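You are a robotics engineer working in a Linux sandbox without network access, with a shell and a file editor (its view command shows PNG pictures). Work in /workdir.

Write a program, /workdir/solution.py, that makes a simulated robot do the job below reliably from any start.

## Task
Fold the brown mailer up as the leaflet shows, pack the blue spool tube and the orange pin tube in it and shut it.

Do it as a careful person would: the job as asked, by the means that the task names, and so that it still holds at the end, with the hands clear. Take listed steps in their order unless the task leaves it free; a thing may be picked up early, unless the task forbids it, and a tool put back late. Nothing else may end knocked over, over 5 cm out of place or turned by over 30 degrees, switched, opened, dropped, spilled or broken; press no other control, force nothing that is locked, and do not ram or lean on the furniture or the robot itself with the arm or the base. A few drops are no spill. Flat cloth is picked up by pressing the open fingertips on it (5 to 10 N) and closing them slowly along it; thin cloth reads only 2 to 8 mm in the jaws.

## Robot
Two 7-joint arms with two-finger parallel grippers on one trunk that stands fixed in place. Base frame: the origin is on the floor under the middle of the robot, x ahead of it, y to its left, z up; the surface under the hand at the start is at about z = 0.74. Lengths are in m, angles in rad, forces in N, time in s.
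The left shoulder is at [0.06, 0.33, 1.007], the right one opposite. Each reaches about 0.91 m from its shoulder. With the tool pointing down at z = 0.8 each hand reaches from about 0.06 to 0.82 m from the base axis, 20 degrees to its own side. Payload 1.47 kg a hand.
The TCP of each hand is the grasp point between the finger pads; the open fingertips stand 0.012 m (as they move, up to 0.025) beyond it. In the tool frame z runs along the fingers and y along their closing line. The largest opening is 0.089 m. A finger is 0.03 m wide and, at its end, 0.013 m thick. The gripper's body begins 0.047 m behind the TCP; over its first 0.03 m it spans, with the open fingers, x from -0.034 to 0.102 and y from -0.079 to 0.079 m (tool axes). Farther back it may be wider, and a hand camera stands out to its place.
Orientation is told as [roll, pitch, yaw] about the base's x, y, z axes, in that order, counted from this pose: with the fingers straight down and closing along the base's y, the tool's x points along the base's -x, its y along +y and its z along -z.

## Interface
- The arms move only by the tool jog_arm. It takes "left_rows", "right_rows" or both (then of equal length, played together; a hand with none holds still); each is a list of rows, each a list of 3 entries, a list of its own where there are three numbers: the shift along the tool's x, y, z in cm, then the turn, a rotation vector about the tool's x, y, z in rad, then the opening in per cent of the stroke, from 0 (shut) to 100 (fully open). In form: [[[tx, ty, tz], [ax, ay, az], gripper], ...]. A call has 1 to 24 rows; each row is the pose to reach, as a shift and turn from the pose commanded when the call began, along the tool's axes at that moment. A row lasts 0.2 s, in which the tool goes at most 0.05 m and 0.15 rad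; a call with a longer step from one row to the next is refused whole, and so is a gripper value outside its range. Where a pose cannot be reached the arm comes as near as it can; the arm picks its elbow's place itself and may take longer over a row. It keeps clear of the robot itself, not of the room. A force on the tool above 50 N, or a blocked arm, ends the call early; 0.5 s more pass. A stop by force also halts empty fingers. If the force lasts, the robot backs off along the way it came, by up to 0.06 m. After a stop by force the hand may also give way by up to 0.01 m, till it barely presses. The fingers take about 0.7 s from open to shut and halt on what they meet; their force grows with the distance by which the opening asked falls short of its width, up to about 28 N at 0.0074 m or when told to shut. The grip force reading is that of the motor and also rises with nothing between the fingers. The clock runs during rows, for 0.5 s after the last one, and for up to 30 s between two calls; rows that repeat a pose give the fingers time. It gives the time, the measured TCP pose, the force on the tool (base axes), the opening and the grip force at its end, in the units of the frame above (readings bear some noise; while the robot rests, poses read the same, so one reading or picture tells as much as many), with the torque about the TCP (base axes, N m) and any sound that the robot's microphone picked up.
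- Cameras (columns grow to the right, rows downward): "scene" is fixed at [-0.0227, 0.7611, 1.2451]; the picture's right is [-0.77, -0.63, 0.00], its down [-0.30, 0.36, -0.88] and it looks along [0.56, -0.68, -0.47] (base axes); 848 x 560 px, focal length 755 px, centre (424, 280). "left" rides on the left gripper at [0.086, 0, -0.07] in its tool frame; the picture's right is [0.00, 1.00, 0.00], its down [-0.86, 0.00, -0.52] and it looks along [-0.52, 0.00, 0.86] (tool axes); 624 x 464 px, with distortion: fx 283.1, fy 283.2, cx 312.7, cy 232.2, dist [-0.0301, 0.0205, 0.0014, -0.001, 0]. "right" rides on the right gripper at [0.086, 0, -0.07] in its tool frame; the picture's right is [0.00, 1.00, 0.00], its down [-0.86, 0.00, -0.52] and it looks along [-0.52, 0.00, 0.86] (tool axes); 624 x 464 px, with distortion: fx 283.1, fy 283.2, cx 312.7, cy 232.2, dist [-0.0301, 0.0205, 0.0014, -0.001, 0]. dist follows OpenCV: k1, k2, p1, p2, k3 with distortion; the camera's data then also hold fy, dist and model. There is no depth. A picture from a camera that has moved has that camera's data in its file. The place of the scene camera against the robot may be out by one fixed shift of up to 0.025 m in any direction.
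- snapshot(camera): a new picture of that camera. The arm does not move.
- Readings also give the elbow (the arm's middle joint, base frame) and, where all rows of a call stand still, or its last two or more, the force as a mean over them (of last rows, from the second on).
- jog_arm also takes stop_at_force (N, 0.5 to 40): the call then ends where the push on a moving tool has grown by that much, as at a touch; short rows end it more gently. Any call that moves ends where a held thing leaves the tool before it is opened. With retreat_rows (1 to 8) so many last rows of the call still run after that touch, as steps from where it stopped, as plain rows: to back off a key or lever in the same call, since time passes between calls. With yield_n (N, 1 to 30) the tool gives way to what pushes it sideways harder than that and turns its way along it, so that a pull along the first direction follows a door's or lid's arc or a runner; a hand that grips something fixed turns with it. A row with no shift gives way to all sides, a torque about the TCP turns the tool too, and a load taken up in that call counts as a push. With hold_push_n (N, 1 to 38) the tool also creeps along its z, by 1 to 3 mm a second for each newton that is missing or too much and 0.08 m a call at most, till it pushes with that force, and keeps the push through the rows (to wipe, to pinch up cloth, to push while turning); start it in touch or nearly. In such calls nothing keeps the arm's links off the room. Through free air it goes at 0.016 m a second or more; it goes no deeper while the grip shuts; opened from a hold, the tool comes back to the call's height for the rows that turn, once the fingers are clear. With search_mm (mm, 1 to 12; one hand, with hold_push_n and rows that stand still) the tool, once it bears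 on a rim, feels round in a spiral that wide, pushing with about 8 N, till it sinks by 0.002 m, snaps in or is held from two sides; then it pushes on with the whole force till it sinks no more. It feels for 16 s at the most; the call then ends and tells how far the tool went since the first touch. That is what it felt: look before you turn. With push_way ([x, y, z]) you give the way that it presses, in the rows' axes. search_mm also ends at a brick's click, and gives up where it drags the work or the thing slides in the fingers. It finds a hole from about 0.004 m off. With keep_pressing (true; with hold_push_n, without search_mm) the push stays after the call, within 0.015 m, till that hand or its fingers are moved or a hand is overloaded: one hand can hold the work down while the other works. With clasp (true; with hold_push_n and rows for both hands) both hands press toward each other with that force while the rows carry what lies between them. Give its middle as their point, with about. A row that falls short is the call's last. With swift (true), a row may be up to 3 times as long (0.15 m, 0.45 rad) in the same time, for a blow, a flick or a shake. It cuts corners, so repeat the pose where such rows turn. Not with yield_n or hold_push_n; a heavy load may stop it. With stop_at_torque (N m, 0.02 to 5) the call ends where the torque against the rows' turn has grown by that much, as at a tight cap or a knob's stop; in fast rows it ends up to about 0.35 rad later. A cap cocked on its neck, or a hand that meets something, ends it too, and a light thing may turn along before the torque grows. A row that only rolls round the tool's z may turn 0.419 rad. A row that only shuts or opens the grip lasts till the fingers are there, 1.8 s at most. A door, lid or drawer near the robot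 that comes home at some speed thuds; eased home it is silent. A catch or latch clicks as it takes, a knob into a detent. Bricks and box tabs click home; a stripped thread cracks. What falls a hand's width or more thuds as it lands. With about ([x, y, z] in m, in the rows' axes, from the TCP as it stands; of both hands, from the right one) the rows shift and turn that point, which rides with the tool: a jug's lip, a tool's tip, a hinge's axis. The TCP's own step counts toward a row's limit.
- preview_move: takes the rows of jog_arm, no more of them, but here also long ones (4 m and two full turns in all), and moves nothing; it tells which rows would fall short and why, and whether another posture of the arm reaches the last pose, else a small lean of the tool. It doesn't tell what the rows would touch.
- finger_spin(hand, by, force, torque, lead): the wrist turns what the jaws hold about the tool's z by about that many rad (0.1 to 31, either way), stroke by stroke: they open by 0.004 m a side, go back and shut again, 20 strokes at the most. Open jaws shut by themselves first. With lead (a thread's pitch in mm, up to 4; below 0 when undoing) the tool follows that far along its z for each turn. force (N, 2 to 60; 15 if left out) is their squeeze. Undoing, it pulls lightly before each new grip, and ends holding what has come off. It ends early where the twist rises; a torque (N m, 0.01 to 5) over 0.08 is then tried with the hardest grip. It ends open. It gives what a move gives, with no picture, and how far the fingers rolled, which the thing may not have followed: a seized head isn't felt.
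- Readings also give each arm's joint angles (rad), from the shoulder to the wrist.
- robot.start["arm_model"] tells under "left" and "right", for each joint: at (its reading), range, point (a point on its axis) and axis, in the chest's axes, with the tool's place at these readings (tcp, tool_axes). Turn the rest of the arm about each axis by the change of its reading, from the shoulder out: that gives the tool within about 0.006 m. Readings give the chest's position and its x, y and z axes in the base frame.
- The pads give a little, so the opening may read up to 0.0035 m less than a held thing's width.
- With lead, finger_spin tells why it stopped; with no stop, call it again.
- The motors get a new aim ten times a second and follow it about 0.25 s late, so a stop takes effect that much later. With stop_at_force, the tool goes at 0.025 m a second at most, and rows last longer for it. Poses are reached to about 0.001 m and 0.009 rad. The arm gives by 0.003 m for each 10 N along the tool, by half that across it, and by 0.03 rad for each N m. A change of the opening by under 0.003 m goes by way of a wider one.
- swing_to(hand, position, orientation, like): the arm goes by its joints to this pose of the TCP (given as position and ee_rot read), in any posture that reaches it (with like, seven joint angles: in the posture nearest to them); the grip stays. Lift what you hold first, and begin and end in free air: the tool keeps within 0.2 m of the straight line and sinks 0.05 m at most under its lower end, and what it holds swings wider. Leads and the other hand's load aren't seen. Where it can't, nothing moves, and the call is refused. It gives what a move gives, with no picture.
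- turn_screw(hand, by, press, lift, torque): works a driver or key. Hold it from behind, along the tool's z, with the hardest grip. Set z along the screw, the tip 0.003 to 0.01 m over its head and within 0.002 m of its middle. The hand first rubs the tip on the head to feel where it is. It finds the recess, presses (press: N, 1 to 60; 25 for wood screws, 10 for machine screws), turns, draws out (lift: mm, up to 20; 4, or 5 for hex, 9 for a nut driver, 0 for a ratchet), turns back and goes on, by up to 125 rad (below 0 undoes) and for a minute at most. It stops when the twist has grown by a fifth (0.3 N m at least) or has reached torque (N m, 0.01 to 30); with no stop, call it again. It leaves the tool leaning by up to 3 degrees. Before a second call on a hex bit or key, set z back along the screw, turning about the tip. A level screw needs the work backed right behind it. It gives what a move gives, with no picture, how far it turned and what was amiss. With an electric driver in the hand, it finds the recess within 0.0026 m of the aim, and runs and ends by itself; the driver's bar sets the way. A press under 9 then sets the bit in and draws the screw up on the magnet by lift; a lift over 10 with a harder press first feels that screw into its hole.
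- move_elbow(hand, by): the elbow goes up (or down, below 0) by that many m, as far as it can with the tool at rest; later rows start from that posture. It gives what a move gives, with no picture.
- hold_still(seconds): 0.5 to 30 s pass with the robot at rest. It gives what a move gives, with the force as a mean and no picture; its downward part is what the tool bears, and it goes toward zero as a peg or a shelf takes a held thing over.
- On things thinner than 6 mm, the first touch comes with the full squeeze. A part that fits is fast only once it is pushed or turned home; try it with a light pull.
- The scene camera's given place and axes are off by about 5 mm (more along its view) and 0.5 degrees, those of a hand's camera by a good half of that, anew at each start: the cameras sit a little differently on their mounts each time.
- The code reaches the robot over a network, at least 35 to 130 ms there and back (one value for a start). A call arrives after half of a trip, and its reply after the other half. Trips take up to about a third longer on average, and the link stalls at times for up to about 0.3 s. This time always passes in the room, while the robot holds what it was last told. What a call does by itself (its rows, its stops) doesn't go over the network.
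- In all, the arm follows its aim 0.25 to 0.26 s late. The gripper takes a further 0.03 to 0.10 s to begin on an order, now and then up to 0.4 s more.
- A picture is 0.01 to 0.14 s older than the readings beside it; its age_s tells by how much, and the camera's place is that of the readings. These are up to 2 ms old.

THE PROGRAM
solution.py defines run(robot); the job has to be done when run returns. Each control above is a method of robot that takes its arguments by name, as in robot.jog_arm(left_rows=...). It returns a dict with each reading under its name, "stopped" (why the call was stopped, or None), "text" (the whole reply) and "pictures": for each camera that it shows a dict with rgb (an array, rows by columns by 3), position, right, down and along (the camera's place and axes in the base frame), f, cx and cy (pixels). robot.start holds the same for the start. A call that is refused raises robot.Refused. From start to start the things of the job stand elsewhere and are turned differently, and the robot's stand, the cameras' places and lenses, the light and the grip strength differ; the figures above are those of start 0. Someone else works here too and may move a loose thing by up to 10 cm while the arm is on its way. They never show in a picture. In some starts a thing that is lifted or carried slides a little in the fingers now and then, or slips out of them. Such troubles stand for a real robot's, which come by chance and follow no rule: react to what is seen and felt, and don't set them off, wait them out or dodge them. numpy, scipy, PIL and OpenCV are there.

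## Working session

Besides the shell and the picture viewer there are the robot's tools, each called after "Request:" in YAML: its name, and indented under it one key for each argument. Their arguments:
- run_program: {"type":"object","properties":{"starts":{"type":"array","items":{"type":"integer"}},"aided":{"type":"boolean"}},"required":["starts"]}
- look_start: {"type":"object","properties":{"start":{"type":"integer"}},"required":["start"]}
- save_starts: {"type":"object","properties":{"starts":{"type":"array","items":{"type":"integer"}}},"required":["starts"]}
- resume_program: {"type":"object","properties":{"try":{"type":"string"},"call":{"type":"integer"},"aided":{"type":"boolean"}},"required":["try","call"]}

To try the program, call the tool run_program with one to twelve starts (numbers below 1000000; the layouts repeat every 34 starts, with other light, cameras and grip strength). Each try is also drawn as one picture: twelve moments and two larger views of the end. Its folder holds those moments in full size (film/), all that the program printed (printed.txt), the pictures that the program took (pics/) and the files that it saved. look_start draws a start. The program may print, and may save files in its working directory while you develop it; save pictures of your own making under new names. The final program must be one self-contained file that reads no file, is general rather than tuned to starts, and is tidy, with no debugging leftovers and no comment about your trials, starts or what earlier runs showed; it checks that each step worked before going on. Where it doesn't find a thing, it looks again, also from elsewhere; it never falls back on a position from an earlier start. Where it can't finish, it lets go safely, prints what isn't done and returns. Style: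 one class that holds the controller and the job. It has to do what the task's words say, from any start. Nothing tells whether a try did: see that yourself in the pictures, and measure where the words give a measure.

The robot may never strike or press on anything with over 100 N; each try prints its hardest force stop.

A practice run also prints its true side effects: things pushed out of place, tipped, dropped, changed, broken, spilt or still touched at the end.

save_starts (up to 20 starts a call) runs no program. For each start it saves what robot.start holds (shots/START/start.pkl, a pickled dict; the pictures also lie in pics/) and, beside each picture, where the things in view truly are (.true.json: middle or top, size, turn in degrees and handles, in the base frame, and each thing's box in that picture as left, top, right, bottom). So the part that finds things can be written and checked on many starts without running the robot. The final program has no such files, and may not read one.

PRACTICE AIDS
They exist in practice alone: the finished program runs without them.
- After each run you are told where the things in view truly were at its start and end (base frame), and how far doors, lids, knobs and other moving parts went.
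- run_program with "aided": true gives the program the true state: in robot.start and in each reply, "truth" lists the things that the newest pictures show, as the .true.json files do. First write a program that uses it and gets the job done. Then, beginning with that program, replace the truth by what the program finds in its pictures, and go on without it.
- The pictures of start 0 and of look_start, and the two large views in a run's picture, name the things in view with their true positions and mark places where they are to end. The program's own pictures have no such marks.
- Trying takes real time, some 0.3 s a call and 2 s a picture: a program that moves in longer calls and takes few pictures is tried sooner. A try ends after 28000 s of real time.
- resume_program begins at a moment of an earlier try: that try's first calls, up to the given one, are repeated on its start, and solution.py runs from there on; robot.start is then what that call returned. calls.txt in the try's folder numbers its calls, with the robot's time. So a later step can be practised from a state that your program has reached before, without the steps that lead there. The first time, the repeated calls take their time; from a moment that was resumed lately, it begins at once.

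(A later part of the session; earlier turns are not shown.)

```bash
cd /workdir; cat src/e_lay*
```

```text
    # Finding the things and laying them out

    def survey(self):
        """Find the blank, calibrate the cameras on it from two sides, and map the table."""
        slack = np.r_[30, 30, 15, np.full(16, 0.3)]
        for ahead in (470, 560, 420):
            self.mounts, self.mounts_known = 0 * self.mounts, np.diag(MOUNT_SLACK.ravel() ** -2)
            self.bring({"left": pose((-200, ahead, 300), (0, 10), -90), "right": pose((200, ahead, 300), (0, 10), 270)})
            overview = [self.view(camera) for camera in CAMERAS]
            state = self.search(overview, np.r_[0, 580, 0, 0 * self.state[3:]], (420, 240, 180), (30, 30, 15))
            first = self.fit(overview, state, slack, True)
            x, y = np.clip(first.state[:2], (-120, 480), (120, 600))
            self.bring({"left": pose((x - 150, y, 220), spin=90), "right": pose((x + 150, y, 220), spin=90)})
            views = [self.view(camera) for camera in CAMERAS]
            second = self.fit(views, first.state, slack, True)
            if min(first.share, second.share) > 0.75:
                break
        else:
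            raise Unfinished("no flat blank is to be seen")
        self.state = second.state
        for view in overview:
            self.aim(view)
        self.map_table(overview + views, views[:2])

    def map_table(self, views, facing_robot):
        """Find the table's edge and ends, what of it is clear, and the place for folding."""
        xs, ys = GRID[0, :, 0], GRID[:, 0, 1]
        near = cells_showing(facing_robot, *TABLE_TINT)[:, abs(xs) < 450]
        self.edge = np.median(ys[near.argmax(0)[near.any(0)]]) - CELL / 2
        table = cells_showing(views, *TABLE_TINT)
        self.sides = xs[table[(ys > self.edge) & (ys < self.edge + 250)].mean(0) > 0.3][[0, -1]]
        self.clear = table | cells_showing(views, 0, 0) & grown(mailer_footprint(self.state), 10, 10)
        for tube in (BLUE, ORANGE):
            self.tubes[tube.name] = place = self.find_tube(tube, views)
            self.clear |= grown(footprint(tube_points(tube, place)), 25, 25)
        self.clear = cv2.morphologyEx(self.clear, cv2.MORPH_CLOSE, np.ones((7, 7), np.uint8))
        self.clear[ys < self.edge] = 0
        blocked = (ys > self.edge + 280) & (self.clear[:, abs(xs + 40) < 75].mean(1) < 0.8)
        self.home = vec(-40, max(self.edge + 40, min(self.edge + 78, ys[blocked].min() - 275, 412)), 0)
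        self.stand = vec(-40, max(445, self.home[1]), 0)

    def room_behind(self, x):
        """Up to which y of the blank the table is clear at this x, beside its far end."""
        ys = np.arange(180, 330, 2.5)
        points = corners((x,), ys, (0,)) @ turn_z(self.state[2]).T + np.r_[self.state[:2], 0]
        free = sample(self.clear, (points - GRID[0, 0])[:, :2] / CELL)
        return ys[np.r_[free[:-1], 0].argmin()]

    def wedged(self):
        """Whether the blank's far end runs in under something that stands on the table."""
        rooms = [self.room_behind(x) for x in (-95, 95)]
        return max(rooms) < 300 and np.mean(rooms) < 250

    def lever_end(self):
        """The x at which a wedged blank is levered: where the thing that holds it is nearer."""
        return min((LEVER, -LEVER), key=self.room_behind)

    def levered(self):
        """Where a wedged blank comes free, when it turns about the corner of the other wing."""
        sign = np.sign(self.lever_end())
        pivot, yaw = vec(-sign * WING_CORNER[0], WING_CORNER[1], 0), self.state[2] - 50 * sign
        return np.r_[self.state[:2], yaw] + (turn_z(self.state[2]) - turn_z(yaw)) @ pivot

    def next_stroke(self, place):
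        """Where one stroke takes the blank: first toward the table's edge, then round its middle."""
        def middle(p):
            return p[:2] + 55 * vec(-sin(p[2]), cos(p[2]))

        shift, swivel = middle(self.home) - middle(place), np.clip(-place[2], -45, 45)
        if shift[1] < -25 and (abs(swivel) > 8 or abs(shift[0]) > 40):
            shift[0] = swivel = 0
        goal = np.r_[middle(place) + shift / max(1, np.linalg.norm(shift) / 130), place[2] + swivel]
        return np.r_[2 * goal[:2] - middle(goal), goal[2]]

    def needed_room(self):
        """The cells that the blank sweeps on its way home, and that the hands need round it there."""
        cells = footprint(corners((-330, 330), (self.home[1] - self.stand[1] - 110, 135), (0,)) + self.stand)
        place = self.state[:3]
        for index in range(7):
            goal = self.levered() if index == 0 and self.wedged() else self.next_stroke(place)
            for between in np.linspace(place, goal, 8):
                cells |= mailer_footprint(np.r_[between, self.state[3:]])
            place = goal
        return cells

    def in_the_way(self, tube):
        place = self.tubes[tube.name]
        return (grown(footprint(tube_points(tube, place)), 20, 20) & self.needed_room()).any()

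    def parking_place(self, tube):
        """The nearest place where a tube, pointing ahead, is out of the way and easy to reach."""
        bad = grown(self.needed_room(), 50, tube.length / 2 + 35) | grown(1 - self.clear, 60, tube.length / 2 + 25)
        if tube.hand == "right":
            bad |= GRID[..., 0] > self.sides[1] - 105
        distance = np.linalg.norm(GRID[..., :2] - shoulder(tube.hand), axis=2)
        cost = np.linalg.norm(GRID[..., :2] - self.tubes[tube.name][:2], axis=2)
        cost += 2 * np.maximum(0, self.edge + 130 - GRID[..., 1])
        cost[(bad > 0) | (distance > 670) | (distance < 340) | (GRID[..., 0] * shoulder(tube.hand)[0] < 0)] = np.inf
        if np.isinf(cost.min()):
            raise Unfinished(f"there is no room to put the {tube.name} aside")
        return GRID[np.unravel_index(cost.argmin(), cost.shape)]

    def park(self, tube):
        """Move a tube that lies in the way, or too far off for an upright hand."""
        def done():
            return not self.in_the_way(tube) and np.linalg.norm(self.tubes[tube.name][:2] - shoulder(tube.hand)) < 690

        def step():
            goal = self.parking_place(tube)
            held = self.pick(tube, by_ends=False)
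            pitch = np.degrees(np.arcsin(tcp(held)[1][2, 0]))
            down = pose((goal[0], goal[1], held[2] + 1), (0, -pitch), 90, held[6])
            self.swing(tube.hand, raised(down, 55))
            self.set_down(tube, [raised(down, 15)], down, 50)
            self.jog({tube.hand: [raised(self.aimed[tube.hand], 110)]})

        def check():
            self.tubes[tube.name] = self.find_tube(tube, [self.view(tube.hand)])

        self.achieve(f"the {tube.name} is in the way", done, step, check, 7)

    def pry(self):
        """Lever a wedged blank out: one hand holds back what has caught it, the other draws a side panel away."""
        end = self.lever_end()
        self.side = "left" if end > 0 else "right"
        finger = touching((166, 78, 0), UP, (-30, -12), 90)
        stop = self.in_room(pose((LEVER, self.room_behind(end) + 3, 24), (18, -12), 80))
        self.bring({self.worker: self.in_room(moved(finger, -70, -10, 110)), self.helper: moved(stop, 0, -20, 90)})
        self.jog({self.helper: [moved(stop, y=-20), stop]}, speed=15, hold=1)
        self.track([self.view(self.worker), self.view("scene")])
        self.move([moved(finger, -20, 0, 40), raised(finger, 10)], hold=1)
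        self.move(raised(finger, -3), speed=5, hold=2)
        seen = self.measured(self.worker)
        for _ in range(300):
            tip = self.measured(self.worker)
            if np.linalg.norm((tip - seen)[:3]) > 7:
                self.track([self.view(self.worker), self.view("scene")])
                seen = tip
            x, y = self.in_mailer(tip)[:2]
            if bearing(self.in_mailer(stop)[:2] - WING_CORNER * (-1, 1)) > 55 or y < 45 or tip[1] < self.edge + 20:
                break
            _, pull, push = self.force(self.worker) @ turn_z(self.state[2])
            step = np.clip(0.6 * (35 - pull), -4, 4)
            shift = (np.clip(0.3 * (finger[0] - x), -3, 3) - 0.45 * step * (pull > 3), -step,
                     np.clip(0.4 * (push - 6), -2.5, 2.5))
            back = np.clip(0.5 * (stop - self.measured(self.helper))[:3], -4, 4)
            self.jog({self.worker: [self.in_room(np.r_[self.pose_of(self.worker)[:3] + shift, finger[3:]])],
                      self.helper: [moved(self.aimed[self.helper], *back)]}, speed=3, hold=2 if step > 2 else 10)
        self.resume()
        self.jog({hand: [raised(self.aimed[hand], 15)] for hand in HANDS})
        self.back_off(*HANDS)

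    def drag(self):
        """Slide the flat blank one stroke toward home, under a finger of each hand."""
        start = self.state[:3].copy()
        goal = self.next_stroke(start)
        goal += np.clip(0.2 * (goal - start), (-12, -12, -5), (12, 12, 5))
        spots = [(x * k, y) for x, y in ((120, 0), (180, 0), (50, 0), (55, -80), (108, -76), (55, 80), (108, 78),
                                         (45, 160), (100, 165)) for k in (-1, 1)]

        def ends(spot):
            return np.array([place[:2] + turn_z(place[2])[:2, :2] @ spot for place in (start, goal)])

        def merit(pair):
            left, right = map(ends, pair)
            far = max(np.linalg.norm(way - shoulder(hand), axis=1).max() for hand, way in zip(HANDS, (left, right)))
            near = min(left[:, 1].min(), right[:, 1].min())
            return (min((right - left)[:, 0].min(), 235) - 4 * max(0, max(self.edge + 30, 380) - near)
                    - max(0, far - 660) - 0.1 * abs(ends(np.mean(pair, 0) - (0, 20)) - (start[:2], goal[:2])).max()
                    - 0.05 * np.linalg.norm(np.subtract(*pair)))

        ways = {}
        for hand, spot in zip(HANDS, max(((a, b) for a in spots for b in spots), key=merit)):
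            lean = reaching_lean(hand, ends(spot)[0])
            way = [carried(pose((*spot, 3)), place[:2], place[2]) for place in np.linspace(start, goal, 5)]
            ways[hand] = [touching(p[:3], UP, lean, 90 + p[5] - (start[2] + goal[2]) / 2) for p in way]
        self.bring({hand: raised(way[0], 110) for hand, way in ways.items()})
        self.jog({hand: [raised(way[0], 12)] for hand, way in ways.items()}, hold=1)
        self.jog({hand: [raised(way[0], -6)] for hand, way in ways.items()}, speed=6, hold=1)
        self.jog({hand: [raised(p, -6) for p in way[1:]] for hand, way in ways.items()}, speed=12, turn_rate=3.5, hold=1)
        self.jog({hand: [raised(way[-1], 15), raised(way[-1], 140)] for hand, way in ways.items()})
        self.state[:3] = start + 0.82 * (goal - start)

    def bring(self, poses):
        """Take both hands to room poses side by side, first the one that moves away from the other."""
        order = HANDS if poses["left"][0] < self.aimed["left"][0] else HANDS[::-1]
        for hand in order:
            self.swing(hand, poses[hand])

    def at_home(self, leeway=1):
        return (abs(self.state[:3] - self.home) < leeway * vec(10, 5, 2)).all()

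    def lay_out(self):
        """Put the tubes aside and the blank square to the table's edge, with its front wall over it."""
        def step():
            for tube in (BLUE, ORANGE):
                self.park(tube)
            if self.wedged():
                self.pry()
                self.survey()
            else:
                self.drag()

        def check():
            views = [self.view(camera) for camera in CAMERAS]
            try:
                self.track(views, calibrate=True)
            except Setback:
                self.survey()

        for tube in (BLUE, ORANGE):
            self.park(tube)
        self.achieve("the blank does not slide into place", self.at_home, step, check, 12)
        self.look(*HANDS, calibrate=True)

    # Handling the tubes

    def find_tube(self, tube, views, perched=False):
        """The place of a tube, from these views or else from further ones."""
        sign = np.sign(shoulder(tube.hand)[0])
        for x, y in ((300, 480), (150, 620), (350, 620), (50, 480), (None, None)):
            place = self.tube_in(views, tube, perched)
            if place is not None:
                return place
            if x:
                self.jog({tube.hand: [raised(self.aimed[tube.hand], max(0, 260 - self.aimed[tube.hand][2]))]})
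                self.swing(tube.hand, pose((sign * x, y, 290), (0, 0), 90 + 180 * sign))
                views = [self.view(camera) for camera in CAMERAS]
        raise Unfinished(f"the {tube.name} is not to be seen")

    def grip(self, tube, by_ends, gap, back=0):
        """The room pose that takes a tube by its sides or its ends, drawn back by so much along the fingers."""
        place, easy = self.tubes[tube.name], 53 if tube.hand == "left" else 127
        lean = reaching_lean(tube.hand, place)
        spin = easy + wrap(place[2] + 90 * by_ends - easy, 180)
        axes = tool_axes(lean, spin)
        height = max(10, 6 + FINGER * abs(axes[2, 0]) + (gap / 2 + 7) * abs(axes[2, 1]))
        return pose(np.r_[place[:2], 13] + axes[:, 2] * ((height - 13) / axes[2, 2] - back), lean, spin, gap)

    def elbow_room(self, tube, by_ends):
        """How far the mailer stays from the hand that would take a tube."""
        edges = on_panels(panel_frames(self.state), MODEL.edge_panel, MODEL.edge)
        return min(clearance(self.grip(tube, by_ends, OPEN, back), edges[edges[:, 2] > 10]) for back in (0, 50, 100))

    def pick(self, tube, by_ends):
        """Take a tube from the table by its sides or its ends, and lift it. Gives the pose of the grip."""
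        hand, width, wide = (tube.hand, tube.length, OPEN) if by_ends else (tube.hand, TUBE_WIDTH, 55)

        def above(distance):
            return self.grip(tube, by_ends, wide, distance)

        for distance in (120, 55, 55, 55):
            before = self.tubes[tube.name]
            if distance > 100 or np.linalg.norm((above(distance) - self.aimed[hand])[:6]) > 90:
                self.swing(hand, above(120))
            self.jog({hand: [above(distance)]}, hold=1)
            self.tubes[tube.name] = self.find_tube(tube, [self.view(hand)])
            if self.fold("back") > 60 and self.elbow_room(tube, by_ends) < 5:
                raise Setback("the box is in the way")
            if distance < 100 and np.linalg.norm(self.tubes[tube.name][:2] - before[:2]) < 6:
                break
        self.jog({hand: [above(26)]}, hold=1)
        self.jog({hand: [above(0)]}, stop_at_force=8)
        self.jog({hand: [self.grip(tube, by_ends, width - 8)]}, speed=4, hold=4)
        if abs(self.gap(hand) - width) > 4:
            raise Setback("the grip missed")
        held = self.aimed[hand]
        self.jog({hand: [raised(held, 65)]}, speed=20)
        return held

    def carry(self, tube, way, speed):
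        """Take a held tube along a way of room poses."""
        self.jog({tube.hand: way}, speed=speed, hold=1)
        if self.gap(tube.hand) < way[-1][6] + 3:
            raise Setback("the tube slipped out")

    def set_down(self, tube, way, down, gap):
        """Lower a held tube along a way of room poses until it is down, and open to gap."""
        hand = tube.hand
        self.carry(tube, way, 20)
        if self.touch(hand, down, 10) > 15:
            raise Setback("something is under the tube")
        self.jog({hand: [opened(self.aimed[hand], gap)]}, hold=3)

    def in_box(self, tube):
        """Points on a tube's edges, in the mailer's frame."""
        return (tube_points(tube, self.tubes[tube.name]) - np.r_[self.state[:2], 0]) @ turn_z(self.state[2])

    def inside(self, tube):
        return (abs(self.in_box(tube).mean(0)[:2]) < (95, 58)).all()

    def berth(self, tube):
        """The y at which a tube is to lie across the box: the blue one behind, the orange one before it."""
        return 11 if tube is BLUE else np.clip(self.in_box(BLUE)[:, 1].min() - 22, -27, -22)

    def stowed(self, tube):
        """Whether a tube leaves room for the lid, its wings and its flap, and for the tube that is to follow."""
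        points = self.in_box(tube)
        front = -13 if tube is BLUE and not self.inside(ORANGE) else -43
        return ((-73, front, -20) < points).all() and (points < (73, 58, 58)).all()

    def lay_in(self, tube):
        """Carry a tube from the table into the box."""
        gap, y = self.pick(tube, by_ends=tube is ORANGE)[6], self.berth(tube)
        self.track([self.view(self.helper), self.view("scene")])
        if tube is BLUE:
            lean, spin, wide = (0, -24), 0, 33
            way = [(-245, 15, 80), (-165, -8, 100), (0, -17, 100), (0, -7, 70), (0, 6, 40), (0, y, 27)]
        else:
            lean, spin, wide = (0, -4), -90, OPEN
            way = [(-245, 5, 80), (-185, -22, 95), (0, y - 4, 95), (0, y - 3, 70), (0, y, 28), (0, y, 14)]
        way = [self.in_room(pose(point, lean, spin, gap)) for point in way]
        self.swing(tube.hand, way[0])
        self.carry(tube, way[1:3], 40)
        self.set_down(tube, way[3:5], way[5], wide)
        self.jog({tube.hand: [opened(p, wide) for p in way[3:1:-1]]}, speed=20)
        self.move(pose((-190, -40, 150), (0, 0), spin, wide))

    def make_room(self, tube):
        """Slide the box away from a tube that lies too close to it to be taken."""
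        x = self.tubes[tube.name][0]
        self.side = "left" if x < self.stand[0] else "right"
        self.hold_front()
        try:
            self.slide_to(vec(x + 250 * np.sign(self.stand[0] - x), self.stand[1], 0))
        finally:
            self.release_front()

    def work_in_box(self, x, *points):
        """Steady the box and bring the hand of the side on which x lies. Gives points as that hand has them."""
        self.side = "left" if x < 0 else "right"
        self.steady_box(pose((92, -36, 63), (28, -8), 0))
        self.reach(pose((-190, -30, 150), (-8, 0), -75))
        return [p * (1 if x < 0 else -1, 1, 1) for p in points]

    def leave_box(self):
        self.move(raised(self.pose_of(self.worker), 80), speed=20)
        self.move(pose((-190, -30, 150), (-8, 0), -75), [raised(self.pose_of(self.helper), 40), pose((200, -40, 150))])

    def topple(self, tube):
        """Sweep a finger over the walls, to tip in a tube that stands upright or leans on one of them."""
        points = self.in_box(tube)
        high, foot = points[points[:, 2] > 60], points[points[:, 2].argsort()[:4]].mean(0)
        outmost = high[abs(high[:, 0]).argmax(), 0]
        high, = self.work_in_box(outmost if abs(outmost) > 80 else foot[0], high)
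        first = high[high[:, 0] < high[:, 0].min() + 30].mean(0)
        y = np.clip(first[1], -36, 25)
        start = pose((high[:, 0].min() - 28, y, 66), (-10, -np.clip(0.55 * (y + 26), 0, 30)), -75)
        self.move([raised(start, 75), start], hold=1)
        self.move(moved(start, np.clip(first[0] + 20, -52, 20) - start[0]), speed=8, hold=1)
        self.leave_box()

    def settle(self, tube):
        """Slide a tube that lies amiss in the box toward its berth, under a finger near one of its ends."""
        def finger(x, y, z):
            lean = np.interp(x, (-68, -48), (16, -6)), -np.clip(0.55 * (y + 26), 0, 30)
            return touching((x, y, z), UP, lean, -75)

        axis = self.in_box(tube).reshape(5, 4, 3).mean(1)
        spots = axis[1::2][axis[1::2, 0].argsort()]
        goals = corners((-tube.length / 4, tube.length / 4), (self.berth(tube),), (16,))
        index = (np.linalg.norm((goals - spots)[:, :2], axis=1) - 2 * spots[:, 2]).argmax()
        if abs(spots[1, 1] - spots[0, 1]) > spots[1, 0] - spots[0, 0]:
            index = abs(goals - spots)[:, 1].argmin()
            goals[index, 0] = axis[2, 0] - 50 * np.sign(axis[2, 0])
        spot, goal = self.work_in_box(spots[index, 0] + goals[index, 0], spots[index], goals[index])
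        x, y = np.clip(spot[:2], (-66, -29), (15, 28))
        self.move([finger(-55, y, 130), finger(x, y, 105), finger(x, y, 78)], hold=1)
        self.touch(self.worker, self.in_room(finger(x, y, 22)), 5)
        self.bear_down(self.helper, 18)
        self.bear_down(self.worker, 8)
        end = np.clip((x, y) + 1.15 * (goal - spot)[:2], (-66, -31), (15, 28))
        self.move(self.pose_of(self.worker) + finger(*end, 0) - finger(x, y, 0), speed=4, hold=2)
        self.leave_box()

    def pack(self, *tubes):
        """Get tubes into the box from wherever they lie."""
        def step():
            tube = max((tube for tube in tubes if not self.stowed(tube)),
                       key=lambda tube: (self.inside(tube), tube is ORANGE))
            self.side = tube.hand
            if self.inside(tube):
                (self.topple if self.in_box(tube)[:, 2].max() > 74 else self.settle)(tube)
            elif self.elbow_room(tube, by_ends=tube is ORANGE) < 15:
                self.make_room(tube)
            else:
                self.lay_in(tube)

        def check():
            views = self.look(*HANDS)
            above = pose((-88, -25, 154), (-25, 0), 0, OPEN)
            self.move(above, mirrored(above), hold=1)
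            views += [self.view(hand) for hand in HANDS]
            self.move(self.outlook, mirrored(self.outlook))
            for tube in tubes:
                self.tubes[tube.name] = self.find_tube(tube, views, perched=True)

        self.achieve(f"the {tubes[-1].name} does not lie in the box", lambda: all(map(self.stowed, tubes)), step, check, 12)
```

```bash
cd /workdir; cat src/a_head*; cat src/c2_ctl*
```

```text
"""Fold a roll-end mailer from its flat blank, pack two tubes in it and shut it.

Lengths are in mm and angles in degrees. The room frame has X to the robot's right, Y ahead
and Z up from the table top. The mailer frame lies in the middle of the mailer's floor, with
y toward the lid. A hand pose is the vector (tip x, y, z, lean x, lean y, spin, gap): the place
of the finger tips, how the hand leans from upright, the bearing of its camera and its opening.
"""
import re
from types import SimpleNamespace

import cv2
import numpy as np
from scipy.linalg import block_diag
from scipy.optimize import least_squares
from scipy.spatial import ConvexHull
from scipy.spatial.transform import Rotation

HANDS = ("left", "right")
CAMERAS = HANDS + ("scene",)
TO_ROOM = np.array([[0.0, -1, 0], [1, 0, 0], [0, 0, 1]])
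TOOL_DOWN = np.diag([-1.0, 1, -1])
TABLE = np.array([0, 0, 0.74])
UP = np.array([0.0, 0, 1])
OPEN = 88.8
FINGER = 14.2
HALF = 1.5
LEVER = 185
WING_CORNER = np.array([129, 186])
LID_HINGE = np.array([26, 51.5, 60.6])
MOUNT_SLACK = np.array([[3, 3, 3, 0.3, 0.3, 0.3]] * 2 + [[12, 12, 12, 0.5, 0.5, 0.5]])
CELL = 5
GRID = np.stack(np.meshgrid(np.arange(-850, 850, CELL), np.arange(200, 1050, CELL), [0.0]), -1)[:, :, 0]
TABLE_TINT = (-0.29, -0.19)

TUBE_WIDTH = 26
BLUE = SimpleNamespace(name="blue spool tube", length=110, hand="left", hue=-1, least=(0.85, 0.85))
ORANGE = SimpleNamespace(name="orange pin tube", length=82, hand="right", hue=1, least=(0.52, 0.27))

SHOULDERS = {"left": np.array([0.06, 0.33, 1.007]), "right": np.array([0.06, -0.33, 1.007])}
LINKS = np.array([[0, 0, 0], [0, 0, 0], [0, 0, 0.293], [0.0525, 0, 0], [-0.0775, 0, 0.3425],
                  [0, 0, 0], [-0.076, 0, 0.097]])
FLANGE = 0.1498
JOINT_LOW = np.array([-3.054, -2.024, -3.054, -0.052, -3.054, -1.658, -3.054])
JOINT_HIGH = np.array([3.054, 2.059, 3.054, 3.159, 3.054, 3.106, 3.054])


class Setback(Exception):
    """A step went wrong and may be tried again."""


class Unfinished(Exception):
    """The job cannot go on."""


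def vec(*values):
    return np.array(values, float)


def sin(angle):
    return np.sin(np.radians(angle))


def cos(angle):
    return np.cos(np.radians(angle))


def bearing(v):
    return np.degrees(np.arctan2(v[1], v[0]))


def wrap(angle, period=360):
    return (angle + period / 2) % period - period / 2


def turn_x(angle):
    c, s = cos(angle), sin(angle)
    return np.array([[1, 0, 0], [0, c, -s], [0, s, c]])


def turn_y(angle):
    c, s = cos(angle), sin(angle)
    return np.array([[c, 0, s], [0, 1, 0], [-s, 0, c]])


def turn_z(angle):
    c, s = cos(angle), sin(angle)
    return np.array([[c, -s, 0], [s, c, 0], [0, 0, 1]])


def turn(rotation_vector):
    return Rotation.from_rotvec(rotation_vector, degrees=True).as_matrix()


def to_room(point):
    return TO_ROOM @ (np.asarray(point) - TABLE) * 1000


def corners(xs, ys, zs):
    return np.array([(x, y, z) for x in xs for y in ys for z in zs], float)


# Hand poses

def tip_length(gap):
    """How far the finger tips stand beyond the TCP at this opening."""
    return 55 * np.sqrt(1 - ((gap / 2 - 8.94) / 55) ** 2) - 30.04


def tool_axes(lean, spin):
    return turn((-lean[1], lean[0], 0)) @ turn_z(spin - 180) @ TOOL_DOWN


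def pose(point, lean=(0, 0), spin=0, gap=0, contact=(0, 0, 0)):
    """The pose that brings contact (in tool axes, from between the finger tips) to point."""
    return np.r_[vec(*point) - tool_axes(lean, spin) @ vec(*contact), lean, spin, gap]


def pose_from_axes(tip, axes, gap, near_spin):
    back = -axes[:, 2]
    off = max(np.hypot(back[0], back[1]), 1e-9)
    lean = back[:2] / off * bearing((back[2], off))
    spin = bearing(turn((lean[1], -lean[0], 0)) @ axes[:, 0])
    return np.r_[tip, lean, near_spin + wrap(spin - near_spin), gap]


def touching(point, normal, lean, spin):
    """The pose with the shut finger tips against the plane through point."""
    x, y, z = tool_axes(lean, spin).T @ normal
    depth = FINGER * abs(x) + max(7 * abs(y), 12.7 * abs(y) + 5 * z)
    return pose(vec(*point) + depth * normal, lean, spin)


def tcp(p):
    axes = tool_axes(p[3:5], p[5])
    return p[:3] - axes[:, 2] * tip_length(p[6]), axes


def moved(p, x=0, y=0, z=0):
    return p + vec(x, y, z, 0, 0, 0, 0)


def raised(p, z):
    return moved(p, z=z)


def opened(p, gap):
    return np.r_[p[:6], gap]


def carried(p, origin, yaw):
    """The pose p of a frame that lies at origin and is turned by yaw."""
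    axes = turn_z(yaw)
    return np.r_[np.r_[origin, 0] + axes @ p[:3], axes[:2, :2] @ p[3:5], p[5] + yaw, p[6]]


def mirrored(p):
    return vec(-p[0], p[1], p[2], -p[3], p[4], 180 - p[5], p[6])


def mirrored_in_y(p):
    return vec(p[0], -p[1], p[2], p[3], -p[4], 360 - p[5], p[6])


def hook(hinge, length, angle, depth, bite=0, x=35, lean=27):
    """The narrow side of the fingers under the end of a panel that points at the robot.

    The panel is hinged at y = hinge and stands at angle; the finger tips reach depth past its end.
    """
    axes = turn_x(-angle)
    end = vec(x, hinge, HALF) + axes @ vec(0, bite - length, -HALF)
    way = vec(0, -sin(lean), cos(lean)) if angle < 90 - lean else -axes[:, 1]
    return pose(end - depth * way, (0, -lean), 270, contact=(-FINGER, 0, 0))


def shoulder(hand):
    return to_room(SHOULDERS[hand])[:2]


def reaching_lean(hand, point):
    """Upright where the arm reaches so, else leaning toward its shoulder."""
    way = shoulder(hand) - point[:2]
    distance = np.linalg.norm(way)
    return way / distance * np.clip((distance - 680) / 4.2, 0, 35)


def hand_shapes(p):
    """Convex hulls that cover a hand at pose p, as arrays of corners."""
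    place, axes = tcp(p)
    half, tip = p[6] / 2, tip_length(p[6])
    shapes = [corners((-36, 36), (-54, 54), (-47, -150)), corners((-60, -30), (-24, 24), (-78, -127)),
              corners((36, 106), (-16, 16), (-72, -128))]
    for side in (vec(1, 1, 1), vec(1, -1, 1)):
        shapes.append(corners((-15, 15), (half, half + 13), (tip, tip - 38)) * side)
        shapes.append(np.r_[corners((-15, 15), (half + 2, half + 13), (tip - 14,)),
                            corners((-15, 15), (half + 2, half + 36), (tip - 62,)),
                            corners((-15, 15), (14, 50), (-60,))] * side)
        shapes.append(corners((-8, 8), (50, 88), (-47, -95)) * side)
    return [shape @ axes.T + place for shape in shapes]


def clearance(p, points):
    """How far the points stay from a hand at pose p; below zero where they are inside it."""
    hulls = (ConvexHull(shape).equations for shape in hand_shapes(p))
    return min((points @ planes[:, :3].T + planes[:, 3]).max(1).min() for planes in hulls)


# Arm kinematics, in the robot's own base frame (m, rad)

def forward(hand, joints):
    """The TCP, the tool's axes, and a point on and the direction of each joint's axis."""
    sign = -1 if hand == "left" else 1
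    place, axes, points, hinges = SHOULDERS[hand], np.eye(3), [], []
    for index, (link, angle) in enumerate(zip(LINKS, np.degrees(joints))):
        place = place + axes @ link
        points.append(place)
        hinges.append(axes[:, 1] if index % 2 else axes[:, 2] * sign)
        axes = axes @ (turn_y(angle) if index % 2 else turn_z(sign * angle))
    return place + axes[:, 2] * FLANGE, axes * vec(-1, -1, 1), np.array(points), np.array(hinges)


def posture(hand, p):
    """Joint angles with the elbow upright for a room pose, and by how many mm they miss it."""
    place, axes = tcp(p)
    place, axes = TO_ROOM.T @ place / 1000 + TABLE, TO_ROOM.T @ axes
    sign = 1 if hand == "left" else -1
    way = bearing(TO_ROOM @ (place - SHOULDERS[hand]))
    joints = vec(sign * np.radians(way - 90), 0, 0, 2, 0, 1, sign * np.radians(p[5] - way))
    for _ in range(60):
        tip, tool, points, hinges = forward(hand, joints)
        error = np.r_[place - tip, 0.3 * Rotation.from_matrix(axes @ tool.T).as_rotvec()]
        jacobian = np.r_[np.cross(hinges, tip - points).T, 0.3 * hinges.T]
        inverse = jacobian.T @ np.linalg.inv(jacobian @ jacobian.T + 1e-5 * np.eye(6))
        step = inverse @ error - 0.3 * joints[2] * (np.eye(7) - inverse @ jacobian)[:, 2]
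        joints = np.clip(joints + step / max(1, abs(step).max() / 0.3), JOINT_LOW, JOINT_HIGH)
        if abs(step).max() < 2e-4:
            break
    return joints, 1000 * np.linalg.norm(error)


class MailerJob:
    """The controller and the job.

    Steps are written for the mailer's left side, with the left hand working and the right hand
    helping. With side set to "right" they are mirrored and the hands change roles.
    """

    def __init__(self, robot):
        self.robot = robot
        self.reading = robot.start
        self.aimed = {}
        for hand, sign in zip(HANDS, (1, -1)):
            way = bearing(to_room(self.reading[hand + "_position"])[:2] - shoulder(hand))
            self.aimed[hand] = pose(UP, spin=way + sign * np.degrees(self.reading[hand + "_joint angles"][6]))
            self.aimed[hand] = self.measured(hand)
        self.tint = {}
        self.mounts = np.zeros(MOUNT_SLACK.shape)
        self.mounts_known = np.diag(MOUNT_SLACK.ravel() ** -2)
        self.state = np.zeros(len(MODEL.names) + 2)
        self.side = "left"
        self.holder = None
        self.outlook = pose((-165, 0, 140), (-20, 0), 0)
        self.tubes = {}
        self.edge = self.sides = self.clear = self.home = self.stand = None

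    # Moving

    @property
    def worker(self):
        return self.side

    @property
    def helper(self):
        return "right" if self.side == "left" else "left"

    def panel(self, name):
        return MODEL.names.index(name if name in MODEL.names else f"{self.side} {name}")

    def fold(self, name):
        return self.state[self.panel(name) + 2]

    def in_room(self, p):
        return carried(p if self.side == "left" else mirrored(p), self.state[:2], self.state[2])

    def in_mailer(self, p):
        p = carried(moved(p, -self.state[0], -self.state[1]), (0, 0), -self.state[2])
        return p if self.side == "left" else mirrored(p)

    def gap(self, hand):
        return min(OPEN, 1000 * self.reading[hand + "_finger_gap"])

    def force(self, hand):
        return TO_ROOM @ self.reading[hand + "_wrist_force"]

    def measured(self, hand):
        axes = TO_ROOM @ Rotation.from_euler("xyz", self.reading[hand + "_ee_rot"]).as_matrix() @ TOOL_DOWN
        tip = to_room(self.reading[hand + "_position"]) + axes[:, 2] * tip_length(self.gap(hand))
        return pose_from_axes(tip, axes, self.gap(hand), self.aimed[hand][5])

    def resume(self):
        """After a stop the hands are aimed at where they stand."""
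        for hand in HANDS:
            self.aimed[hand] = opened(self.measured(hand), self.aimed[hand][6])

    def jog(self, ways, speed=40, turn_rate=7.5, hold=0, **options):
        """Take hands together through their lists of room poses, by speed mm and turn_rate degrees a row.

        Card that slides off between open fingers stops the robot as a lost load does; then the move
        goes on. A grip that matters is checked by its width afterwards.
        """
        rows = {hand: [self.aimed[hand]] for hand in ways}
        for index in range(max(map(len, ways.values()))):
            legs = {hand: (rows[hand][-1], way[min(index, len(way) - 1)]) for hand, way in ways.items()}
            count = 1 + int(max(max(np.linalg.norm(tcp(b)[0] - tcp(a)[0]) / speed, np.linalg.norm((b - a)[:3]) / speed,
                                    np.linalg.norm((b - a)[3:6]) / turn_rate, abs(b[6] - a[6]) / 25)
                                for a, b in legs.values()))
            for hand, (a, b) in legs.items():
                rows[hand] += list(np.linspace(a, b, count + 1)[1:])
        rows = {hand: way[1:] + way[-1:] * hold for hand, way in rows.items()}
        for first in range(0, max(map(len, rows.values())), 24):
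            orders = {}
            for hand, way in rows.items():
                place, axes = tcp(self.aimed[hand])
                orders[hand + "_rows"] = [[(axes.T @ (tcp(p)[0] - place) / 10).tolist(),
                                           Rotation.from_matrix(axes.T @ tcp(p)[1]).as_rotvec().tolist(),
                                           float(np.clip(100 * p[6] / OPEN, 0, 100))] for p in way[first:first + 24]]
            self.reading = self.robot.jog_arm(**orders, **options)
            self.aimed.update({hand: way[first:first + 24][-1] for hand, way in rows.items()})
            slip = re.search(r"row (\d+).*left the tool", self.reading["stopped"] or "")
            if slip:
                rest = {hand: rows.get(hand, [])[first + int(slip[1]):] or [self.aimed[hand]] for hand in HANDS}
                self.resume()
                return self.jog(rest, speed, turn_rate, **options)
            if self.reading["stopped"] or "out of reach" in self.reading["text"]:
                self.resume()
                raise Setback(self.reading["stopped"] or "out of reach")

    def swing(self, hand, p):
        """Take a hand through free air to a room pose, with its elbow upright."""
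        p = opened(p, self.aimed[hand][6])
        if abs(p - self.aimed[hand]).max() < 1.5:
            return
        place, axes = tcp(p)
        try:
            self.reading = self.robot.swing_to(
                hand=hand, position=(TO_ROOM.T @ place / 1000 + TABLE).tolist(), like=posture(hand, p)[0].tolist(),
                orientation=Rotation.from_matrix(TO_ROOM.T @ axes @ TOOL_DOWN).as_euler("xyz").tolist())
        except self.robot.Refused:
            self.jog({hand: [p]})
            return
        self.aimed[hand] = p
        if self.reading["stopped"]:
            self.resume()
            raise Setback(self.reading["stopped"])

    def move(self, work=None, assist=None, **options):
        """Jog the working and the helping hand through a pose, or a list of poses, in the mailer's frame."""
        self.jog({hand: [self.in_room(p) for p in np.atleast_2d(way)]
                  for hand, way in ((self.worker, work), (self.helper, assist)) if way is not None}, **options)

    def reach(self, work=None, assist=None):
        """Swing the hands to poses in the mailer's frame."""
        for hand, p in ((self.worker, work), (self.helper, assist)):
            if p is not None:
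                self.swing(hand, self.in_room(p))

    def pose_of(self, hand):
        return self.in_mailer(self.aimed[hand])

    def wait(self, seconds):
        self.reading = self.robot.hold_still(seconds=seconds)

    def bear_down(self, hand, push):
        """Press down with a hand that is about in touch, and ease off what it pushes sideways."""
        for _ in range(4):
            excess = self.force(hand) - push * UP
            if np.linalg.norm(excess) < 2.5:
                return
            self.jog({hand: [moved(self.aimed[hand], *0.55 * excess)]}, speed=6, hold=3)
        if self.force(hand)[2] < 0.6 * push:
            raise Setback("the hand does not bear on the card")

    def touch(self, hand, p, force):
        """Lower a hand toward a room pose until it meets something. Gives how far it stays above the pose."""
        try:
            self.jog({hand: [p]}, stop_at_force=force)
        except Setback:
            return self.aimed[hand][2] - p[2]
        return 0

    def back_off(self, *hands):
        """Draw hands back along their fingers and then up, clear of everything."""
        for hand in hands:
            for _ in range(3):
                p = self.aimed[hand]
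                loose = opened(p, min(OPEN, self.gap(hand) + 10)) if self.gap(hand) > 2 else p
                back = moved(loose, *(-np.clip(130 - p[2], 30, 70) * tcp(p)[1][:, 2]))
                try:
                    self.jog({hand: [loose, loose, back]}, speed=12)
                    self.jog({hand: [raised(back, max(0, 150 - back[2]))]})
                    break
                except Setback:
                    continue

    def achieve(self, what, done, step, check, tries=3):
        """Do a step and check on it until it is done. What says why the job ends without it, if it does."""
        for _ in range(tries):
            if done():
                return
            try:
                if self.holder == self.helper and not self.pinching():
                    self.release_front()
                    self.hold_front()
                step()
            except Setback:
                self.back_off(*(hand for hand in HANDS if hand != self.holder))
            check()
        if what and not done():
            raise Unfinished(what)

    def crease(self, name, step, rest, enough, *hands):
        """Do a step until a panel, which it should leave at rest degrees, stays at enough or more."""
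        guesses = [{name: angle} for angle in (rest, *range(0, 125, 20))]
        self.achieve(f"the {name} panel does not stay folded", lambda: self.fold(name) >= enough, step,
                     lambda: self.look(*(hands or (self.worker,)), guesses=guesses))
```

```bash
cd /workdir; cat x7.py; cat pl.sh; cat t29.py; cat t28.py; cat mk2.py; cat dev.py; cat ed.py; cat f.sed
```

```text
_track = Dev.track
def _t(s, *a, **k):
    try: return _track(s, *a, **k)
    finally:
        L = s.robot.T.get("leaflet")
        if L and s.stage == 1:
            c = to_room(L["centre"]); a = L["yaw"] + 90; t = s.state
            foot = c[:2] + turn_z(a)[:2, :2] @ (0, -96.5); rel = turn_z(-t[2])[:2, :2] @ (foot - t[:2]); y = rel[1] - rel[0] * np.tan(np.radians(a - t[2]))
            log("     L", f0(np.r_[c[:2], a]), "foot %.0f rel %.0f" % (y, a - t[2]), "old" * (s.robot.t - s.robot.seen["leaflet"] > .1),
                *(f"{h[0]}F{f0(s.force(h) @ turn_z(t[2]))} {f0(s.in_mailer(s.measured(h))[[0, 1, 2, 5]])}" for h in (s.worker, s.helper)))
Dev.track = _t
# pry log condensed: pl.sh run nlines
awk '/^  track/{t=$2" "$3" "$4" "$5" "$6" "$7" "$8" "$9; if(p)print p; p="T "t; next} /^     L/{print p, $0; p=""; next} /tube/{next} {if(p)print p; p=""; print}' runs/$1/log.txt | sed -f f.sed | sed 's/  */ /g; s/\.[0-9]\([ )]\)/\1/g' | cut -c1-175 | head -${2:-60}
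import build,geo
exec(build.source())
np.set_printoptions(precision=1,suppress=True,linewidth=200)
def segd(a,b,c,d):
    u=np.linspace(0,1,12)[:,None];return np.linalg.norm((a+(b-a)*u)[:,None]-(c+(d-c)*u)[None],axis=2).min()
for l0,l1,hx,pl,ps,px in ((-8,15,166,(22,-12),80,165),(-8,22,166,(22,-12),80,165),(-4,22,166,(25,-8),70,165)):
  print(l0,l1,hx,pl,ps,px)
  for st,foot in (((-92,465,-3),210),((36,496,3),238),((-136,496,-16),210)):
    j=MailerJob.__new__(MailerJob);j.side='left';j.state=np.r_[st,np.zeros(16)]
    stop=j.in_room(pose((px,foot+3,24),pl,ps));piv=vec(-129,186,0);out=[]
    for th in (0,15,30,50):
        j.state[:3]=np.r_[st[:2],st[2]-th]+(turn_z(st[2])-turn_z(st[2]-th))@piv
        f=j.in_room(touching((hx,62 if th else 76,0),UP,(np.interp(th,(0,30),(l0,l1)),-4),-90))
        ql,el=posture('left',f);qr,er=posture('right',stop);A,B=forward('left',ql)[2],forward('right',qr)[2]
        out.append('e %.0f %.0f q7 %.2f'%(el,er,ql[6])+' hh %.0f'%geo.hh((*tcp(f),0),(*tcp(stop),0))[0]+' a %.3f'%min(segd(A[i],A[k],B[a],B[b]) for i,k in((3,4),(5,6)) for a,b in((3,4),(5,6))))
    print('  ',st,' | '.join(out))
import sys,pickle,numpy as np,cv2,build,glob,os
exec(build.source())
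from mk2 import records
seen={}
for f in sorted(glob.glob('runs/*/rec.pkl')):
    run=f.split('/')[1]; lay=int(run.split('start')[1])%34
    if int(run[:3])<47: continue
    try: S=[r for r in records(run) if r['kind']=='state' and r['d'].get('clear') is not None and r['t']<60]
    except Exception as e: continue
    if not S: continue
    d=S[0]['d']; j=MailerJob.__new__(MailerJob); j.__dict__.update(d); p=d['state'][:3]
    def foot(x):
        ys=np.arange(180,335,2.5); pts=(corners((x,),ys,(0,))@turn_z(p[2]).T)[:,:2]+p[:2]
        c=np.round((pts-GRID[0,0,:2])/CELL).astype(int); c[:,1]=c[:,1].clip(0,GRID.shape[0]-1); fr=d['clear'][c[:,1],c[:,0]]>0; fr[-1]=0
        return ys[fr.argmin()]
    v=[foot(x) for x in (-185,-95,95,185)]
    if min(v[1:3])<290: print(lay,run,p.round(),v,j.wedged(p))
"""mk2.py [last=N] [tries=N] [loud=N] [from=RUN:T] [extra=file] | final : build solution.py"""
import sys,os,pickle,zlib,base64,build
o=dict(a.split('=') for a in sys.argv[1:] if '=' in a);src=build.source()
def records(run):
    with open(f'runs/{run}/rec.pkl','rb') as f:
        while True:
            try:yield pickle.load(f)
            except EOFError:return
if __name__=='__main__':
    if 'final' in sys.argv: open('solution.py','w').write(src);sys.exit()
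    res=None
    if 'from' in o:
        run,t=o['from'].split(':');S=[r for r in records(run) if r['kind']=='state' and r['t']<=float(t)+.6][-1]
        calls=[l.split() for l in open(f'runs/{run}/calls.txt')];c=[x for x in calls if x[0].isdigit() and float(x[1])<=S['t']+.051][-1]
        print('resume',run,'t',S['t'],'stage',S['stage'],'call',c);res=base64.b64encode(zlib.compress(pickle.dumps(S))).decode()
    tail=f"\nDEV_LINE={src.count(chr(10))+1};LAST={o.get('last',99)};TRIES={o.get('tries',3)};LOUD={o.get('loud',24)};WATCH={o.get('watch','').split(',')};EXTRA=None\nRESUME={res!r}\n"
    open('solution.py','w').write(src+tail+open('dev.py').read()+(open(o['extra']).read() if 'extra' in o else ''))


# ---------------------------------------------------------------- development wrapper
import pickle, time, traceback, sys, copy, builtins
np.set_printoptions(precision=1, suppress=True, linewidth=220)
_log = open("log.txt", "w"); _rec = open("rec.pkl", "wb")
def log(*a): _log.write(" ".join(str(x) for x in a) + "\n"); _log.flush()
def rec(kind, **d): pickle.dump(dict(kind=kind, **d), _rec); _rec.flush()
def print(*a): log("PRINT", *a); builtins.print(*a)
LONG = {"front": "front wall", "back": "back wall", "lid": "lid", "flap": "tuck flap"}
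for _s in HANDS:
    LONG.update({f"{_s} {a}": f"{_s} {b}" for a, b in (("front ear", "front ear"), ("back ear", "back ear"), ("wing", "lid wing"), ("outer", "outer wall"), ("top", "wall top"), ("inner", "inner wall"))})
SHORT = dict(zip(MODEL.names[1:], "fw bw lid tuck lfe lbe lw lo lt li rfe rbe rw ro rt ri".split()))
def f1(v): return "(" + " ".join(f"{x:.1f}" for x in v) + ")"
def f0(v): return "(" + " ".join(f"{x:.0f}" for x in v) + ")"
def where():
    f = sys._getframe(); n = []
    while f:
        if f.f_lineno < DEV_LINE and "solution" in f.f_code.co_filename + "solution" and f.f_globals.get("DEV_LINE") and f.f_code.co_name not in ("jog", "move", "swing", "reach", "<lambda>", "<listcomp>", "wait", "_move", "ease", "_ease", "bring", "bear_down"):
            n.append(f"{f.f_code.co_name}:{f.f_lineno}")
        f = f.f_back
    return (n + ["?"])[0]
class Spy:
    def __init__(s, robot): s.r = robot; s.start = robot.start; s.Refused = robot.Refused; s.t = robot.start["t"]; s.T = {}; s.seen = {}; s.truth(robot.start)
    def truth(s, r):
        t = r.get("truth") or []
        if isinstance(t, dict): t = t.get("things", [])
        for x in t: s.T[x["name"]] = x; s.seen[x["name"]] = s.t
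    def __getattr__(s, name):
        def call(**kw):
            try: r = getattr(s.r, name)(**kw)
            except s.Refused as e: log("  REFUSED", name, where(), str(e)[:200]); raise
            s.t = r.get("t", s.t)
            if name == "snapshot": s.truth(r); return r
            if name == "preview_move": return r
            F = {h: TO_ROOM @ r[h + "_wrist_force"] for h in HANDS}
            extra = [l[:150] for l in r["text"].split("\n") if l and not l.startswith(("t:", "left_", "right_", "chest", "left joints", "right joints", "hardest", "stops so"))]
            rec("call", name=name, at=where(), kw=kw, r={k: v for k, v in r.items() if k not in ("pictures", "truth", "arm_model")}, side=s.job.side, state=s.job.state.copy())
            if extra or r["stopped"] or max(np.linalg.norm(f) for f in F.values()) > LOUD:
                log(f"   {s.t:.0f} {where()}", *(f"{h[0]}F{f0(F[h])} g{1000*r[h+'_finger_gap']:.1f}" for h in HANDS), r["stopped"] or "", *extra)
            return r
        return call
KEEP = "state".split()
class Dev(MailerJob):
    stage = 0; last = None
    def dump(s): rec("state", t=s.robot.t, stage=s.stage, d={k: copy.deepcopy(v) for k, v in s.__dict__.items() if k not in ("robot", "reading", "last", "stage")})
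    def true_state(s):
        T = s.robot.T; out = np.full(len(s.state), np.nan); new = lambda n: n in T and s.robot.t - s.robot.seen[n] < 1.5
        if new("brown mailer"): m = T["brown mailer"]; out[:3] = *to_room(m["centre"])[:2], (m["yaw"] + 270) % 360 - 180
        for i, n in enumerate(MODEL.names[1:]):
            if new("brown mailer " + LONG[n]): out[3 + i] = T["brown mailer " + LONG[n]]["now"]
        return out
    def report(s, tag):
        t = s.true_state(); d = s.state - t; d[2] = wrap(d[2]); tilt = s.robot.T.get("brown mailer", {}).get("tilt")
        log(f"  {tag} {s.robot.t:.0f} {f1(s.state[:3])} err{f1(d[:3])}" + (f" tilt{tilt}" if tilt else ""), f"sh{s.last.share:.2f}" if s.last else "",
            *(f"{SHORT[n]}={a:.0f}" + (f"/{b:.0f}" if abs(a - b) > 2.5 else "?" if np.isnan(b) and s.robot.T else "") for n, a, b in zip(MODEL.names[1:], s.state[3:], t[3:])
              if abs(a - b) > 2.5 or not (abs(a) < 2.5 or abs(a - 90) < 2.5)))
        rec("truth", t=s.robot.t, est=s.state.copy(), true=t)
    def fit(s, *a, **k): s.last = MailerJob.fit(s, *a, **k); return s.last
    def view(s, camera, picture=None):
        picture = picture or s.robot.snapshot(camera=camera)["pictures"][camera]
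        rec("view", t=s.robot.t, camera=camera, at=where(), meta={k: v for k, v in picture.items() if k != "rgb"}, key=int(picture["rgb"].astype(np.int64).sum()),
            reading={k: v for k, v in s.reading.items() if k not in ("pictures", "truth", "arm_model", "text")}, aimed=dict(s.aimed), mounts=s.mounts.copy(), tint=dict(s.tint),
            true=s.true_state(), things={k: v for k, v in s.robot.T.items() if "tube" in k})
        v = MailerJob.view(s, camera, picture); v.key = int(picture["rgb"].astype(np.int64).sum()); return v
    def track(s, views, guesses=({},), calibrate=False, **k):
        rec("track", t=s.robot.t, keys=[v.key for v in views], guesses=guesses, state=s.state.copy(), side=s.side, mounts=s.mounts.copy(), true=s.true_state(), calibrate=calibrate)
        try: return MailerJob.track(s, views, guesses, calibrate, **k)
        except Setback: log("  TRACK FAILED"); raise
        finally: s.report("track")
    def tube_in(s, views, tube, perched=False):
        rec("tube", t=s.robot.t, keys=[v.key for v in views], name=tube.name, perched=perched, state=s.state.copy(), mounts=s.mounts.copy(), true=s.robot.T.get(tube.name))
        p = MailerJob.tube_in(s, views, tube, perched); t = s.robot.T.get(tube.name)
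        true = np.r_[to_room(t["centre"])[:2], t["yaw"] + 90, to_room(t["centre"])[2] - 13, 0] if t else np.full(5, np.nan)
        d = None if p is None else p - true
        if d is not None: d[2] = wrap(d[2], 180)
        log(f"  tube {tube.name[:4]} {s.robot.t:.0f}", "".join(v.camera[0] for v in views), f0(true) if p is None else f0(p), "NONE" if p is None else "err" + f1(d), f"tilt{t['tilt']}" if t and t.get("tilt") else "")
        return p
    def achieve(s, what, done, step, check, tries=3):
        def step2():
            s.dump(); log(f"> {getattr(step, '__qualname__', '').replace('MailerJob.', '').replace('.<locals>.step', '')} {s.side[0]} {s.robot.t:.0f}")
            try: step()
            except Setback as e: log("  SETBACK", str(e)[:150]); raise
        def check2(): check(); s.dump()
        return MailerJob.achieve(s, what, done, step2, check2, min(tries, TRIES) if tries <= 3 else tries)
    def move(s, *a, **k):
        MailerJob.move(s, *a, **k); w = where()
        if w.split(":")[0] in WATCH and s.robot.T:
            for c in ("scene", s.helper): s.robot.snapshot(camera=c)
            t = s.true_state(); d = t[:3] - s.state[:3]; g = lambda n: t[s.panel(n) + 2]
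            names = ("lid", "flap", "left wing", "right wing") if s.stage > 6 else ("outer", "top", "inner", "back", "front")
            log(f"  watch {s.robot.t:.0f} {w} d{f0(d)}", f0([g(n) for n in names]), *(f"F{f0(turn_z(-s.state[2]) @ s.force(h))}" for h in (s.worker, s.helper)), f"g{s.gap(s.worker):.1f}")
    def map_table(s, *a):
        s.report("survey"); MailerJob.map_table(s, *a); log("  edge", s.edge, "sides", s.sides, "home", s.home, "mounts", *map(f1, s.mounts))
    def stages(s):
        def wrapped(i, name, stage):
            def go():
                s.stage = i; s.dump(); log(f"== {i} {name} t={s.robot.t:.0f} real={time.time() - T0:.0f}"); stage()
            return name, go
        return [wrapped(i, *x) for i, x in enumerate(MailerJob.stages(s))][s.stage:LAST + 1]
T0 = time.time()
def run(robot):
    spy = Spy(robot); job = spy.job = Dev(spy)
    if RESUME:
        import zlib, base64
        d = pickle.loads(zlib.decompress(base64.b64decode(RESUME))); job.__dict__.update(d["d"]); job.stage = d["stage"]
    try:
        EXTRA(job) if EXTRA else job.run()
    except Exception:
        log(traceback.format_exc()); builtins.print("CRASH", traceback.format_exc()[-300:])
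    job.dump(); log(f"== end t={spy.t:.0f} real={time.time() - T0:.0f}")
def sub(f,a,b,n=1):
    p=f'/workdir/src/{f}.py' if '.' not in f else '/workdir/'+f;s=open(p).read();assert s.count(a)>=1,(f,a[:60]);assert n==0 or s.count(a)==n,(f,a[:60],s.count(a));open(p,'w').write(s.replace(a,b))
def between(f,a,b,new):
    p=f'/workdir/src/{f}.py';s=open(p).read();i=s.index(a);k=s.index(b,i+1);open(p,'w').write(s[:i]+new+s[k:])
s/ [lr][tio]=90\/[0-9]*//g; s/ [lr][fb]e=90[?\/][0-9]*//g; s/; the commanded pose is now.*//; s/stopped in row/row/; s/the held thing left the tool/LEFT/; s/  watch//; s/tuck_flap://; s/press_lid:/P/; s/the force on the tool passed its limit at//; s/(the readings are.*//
```

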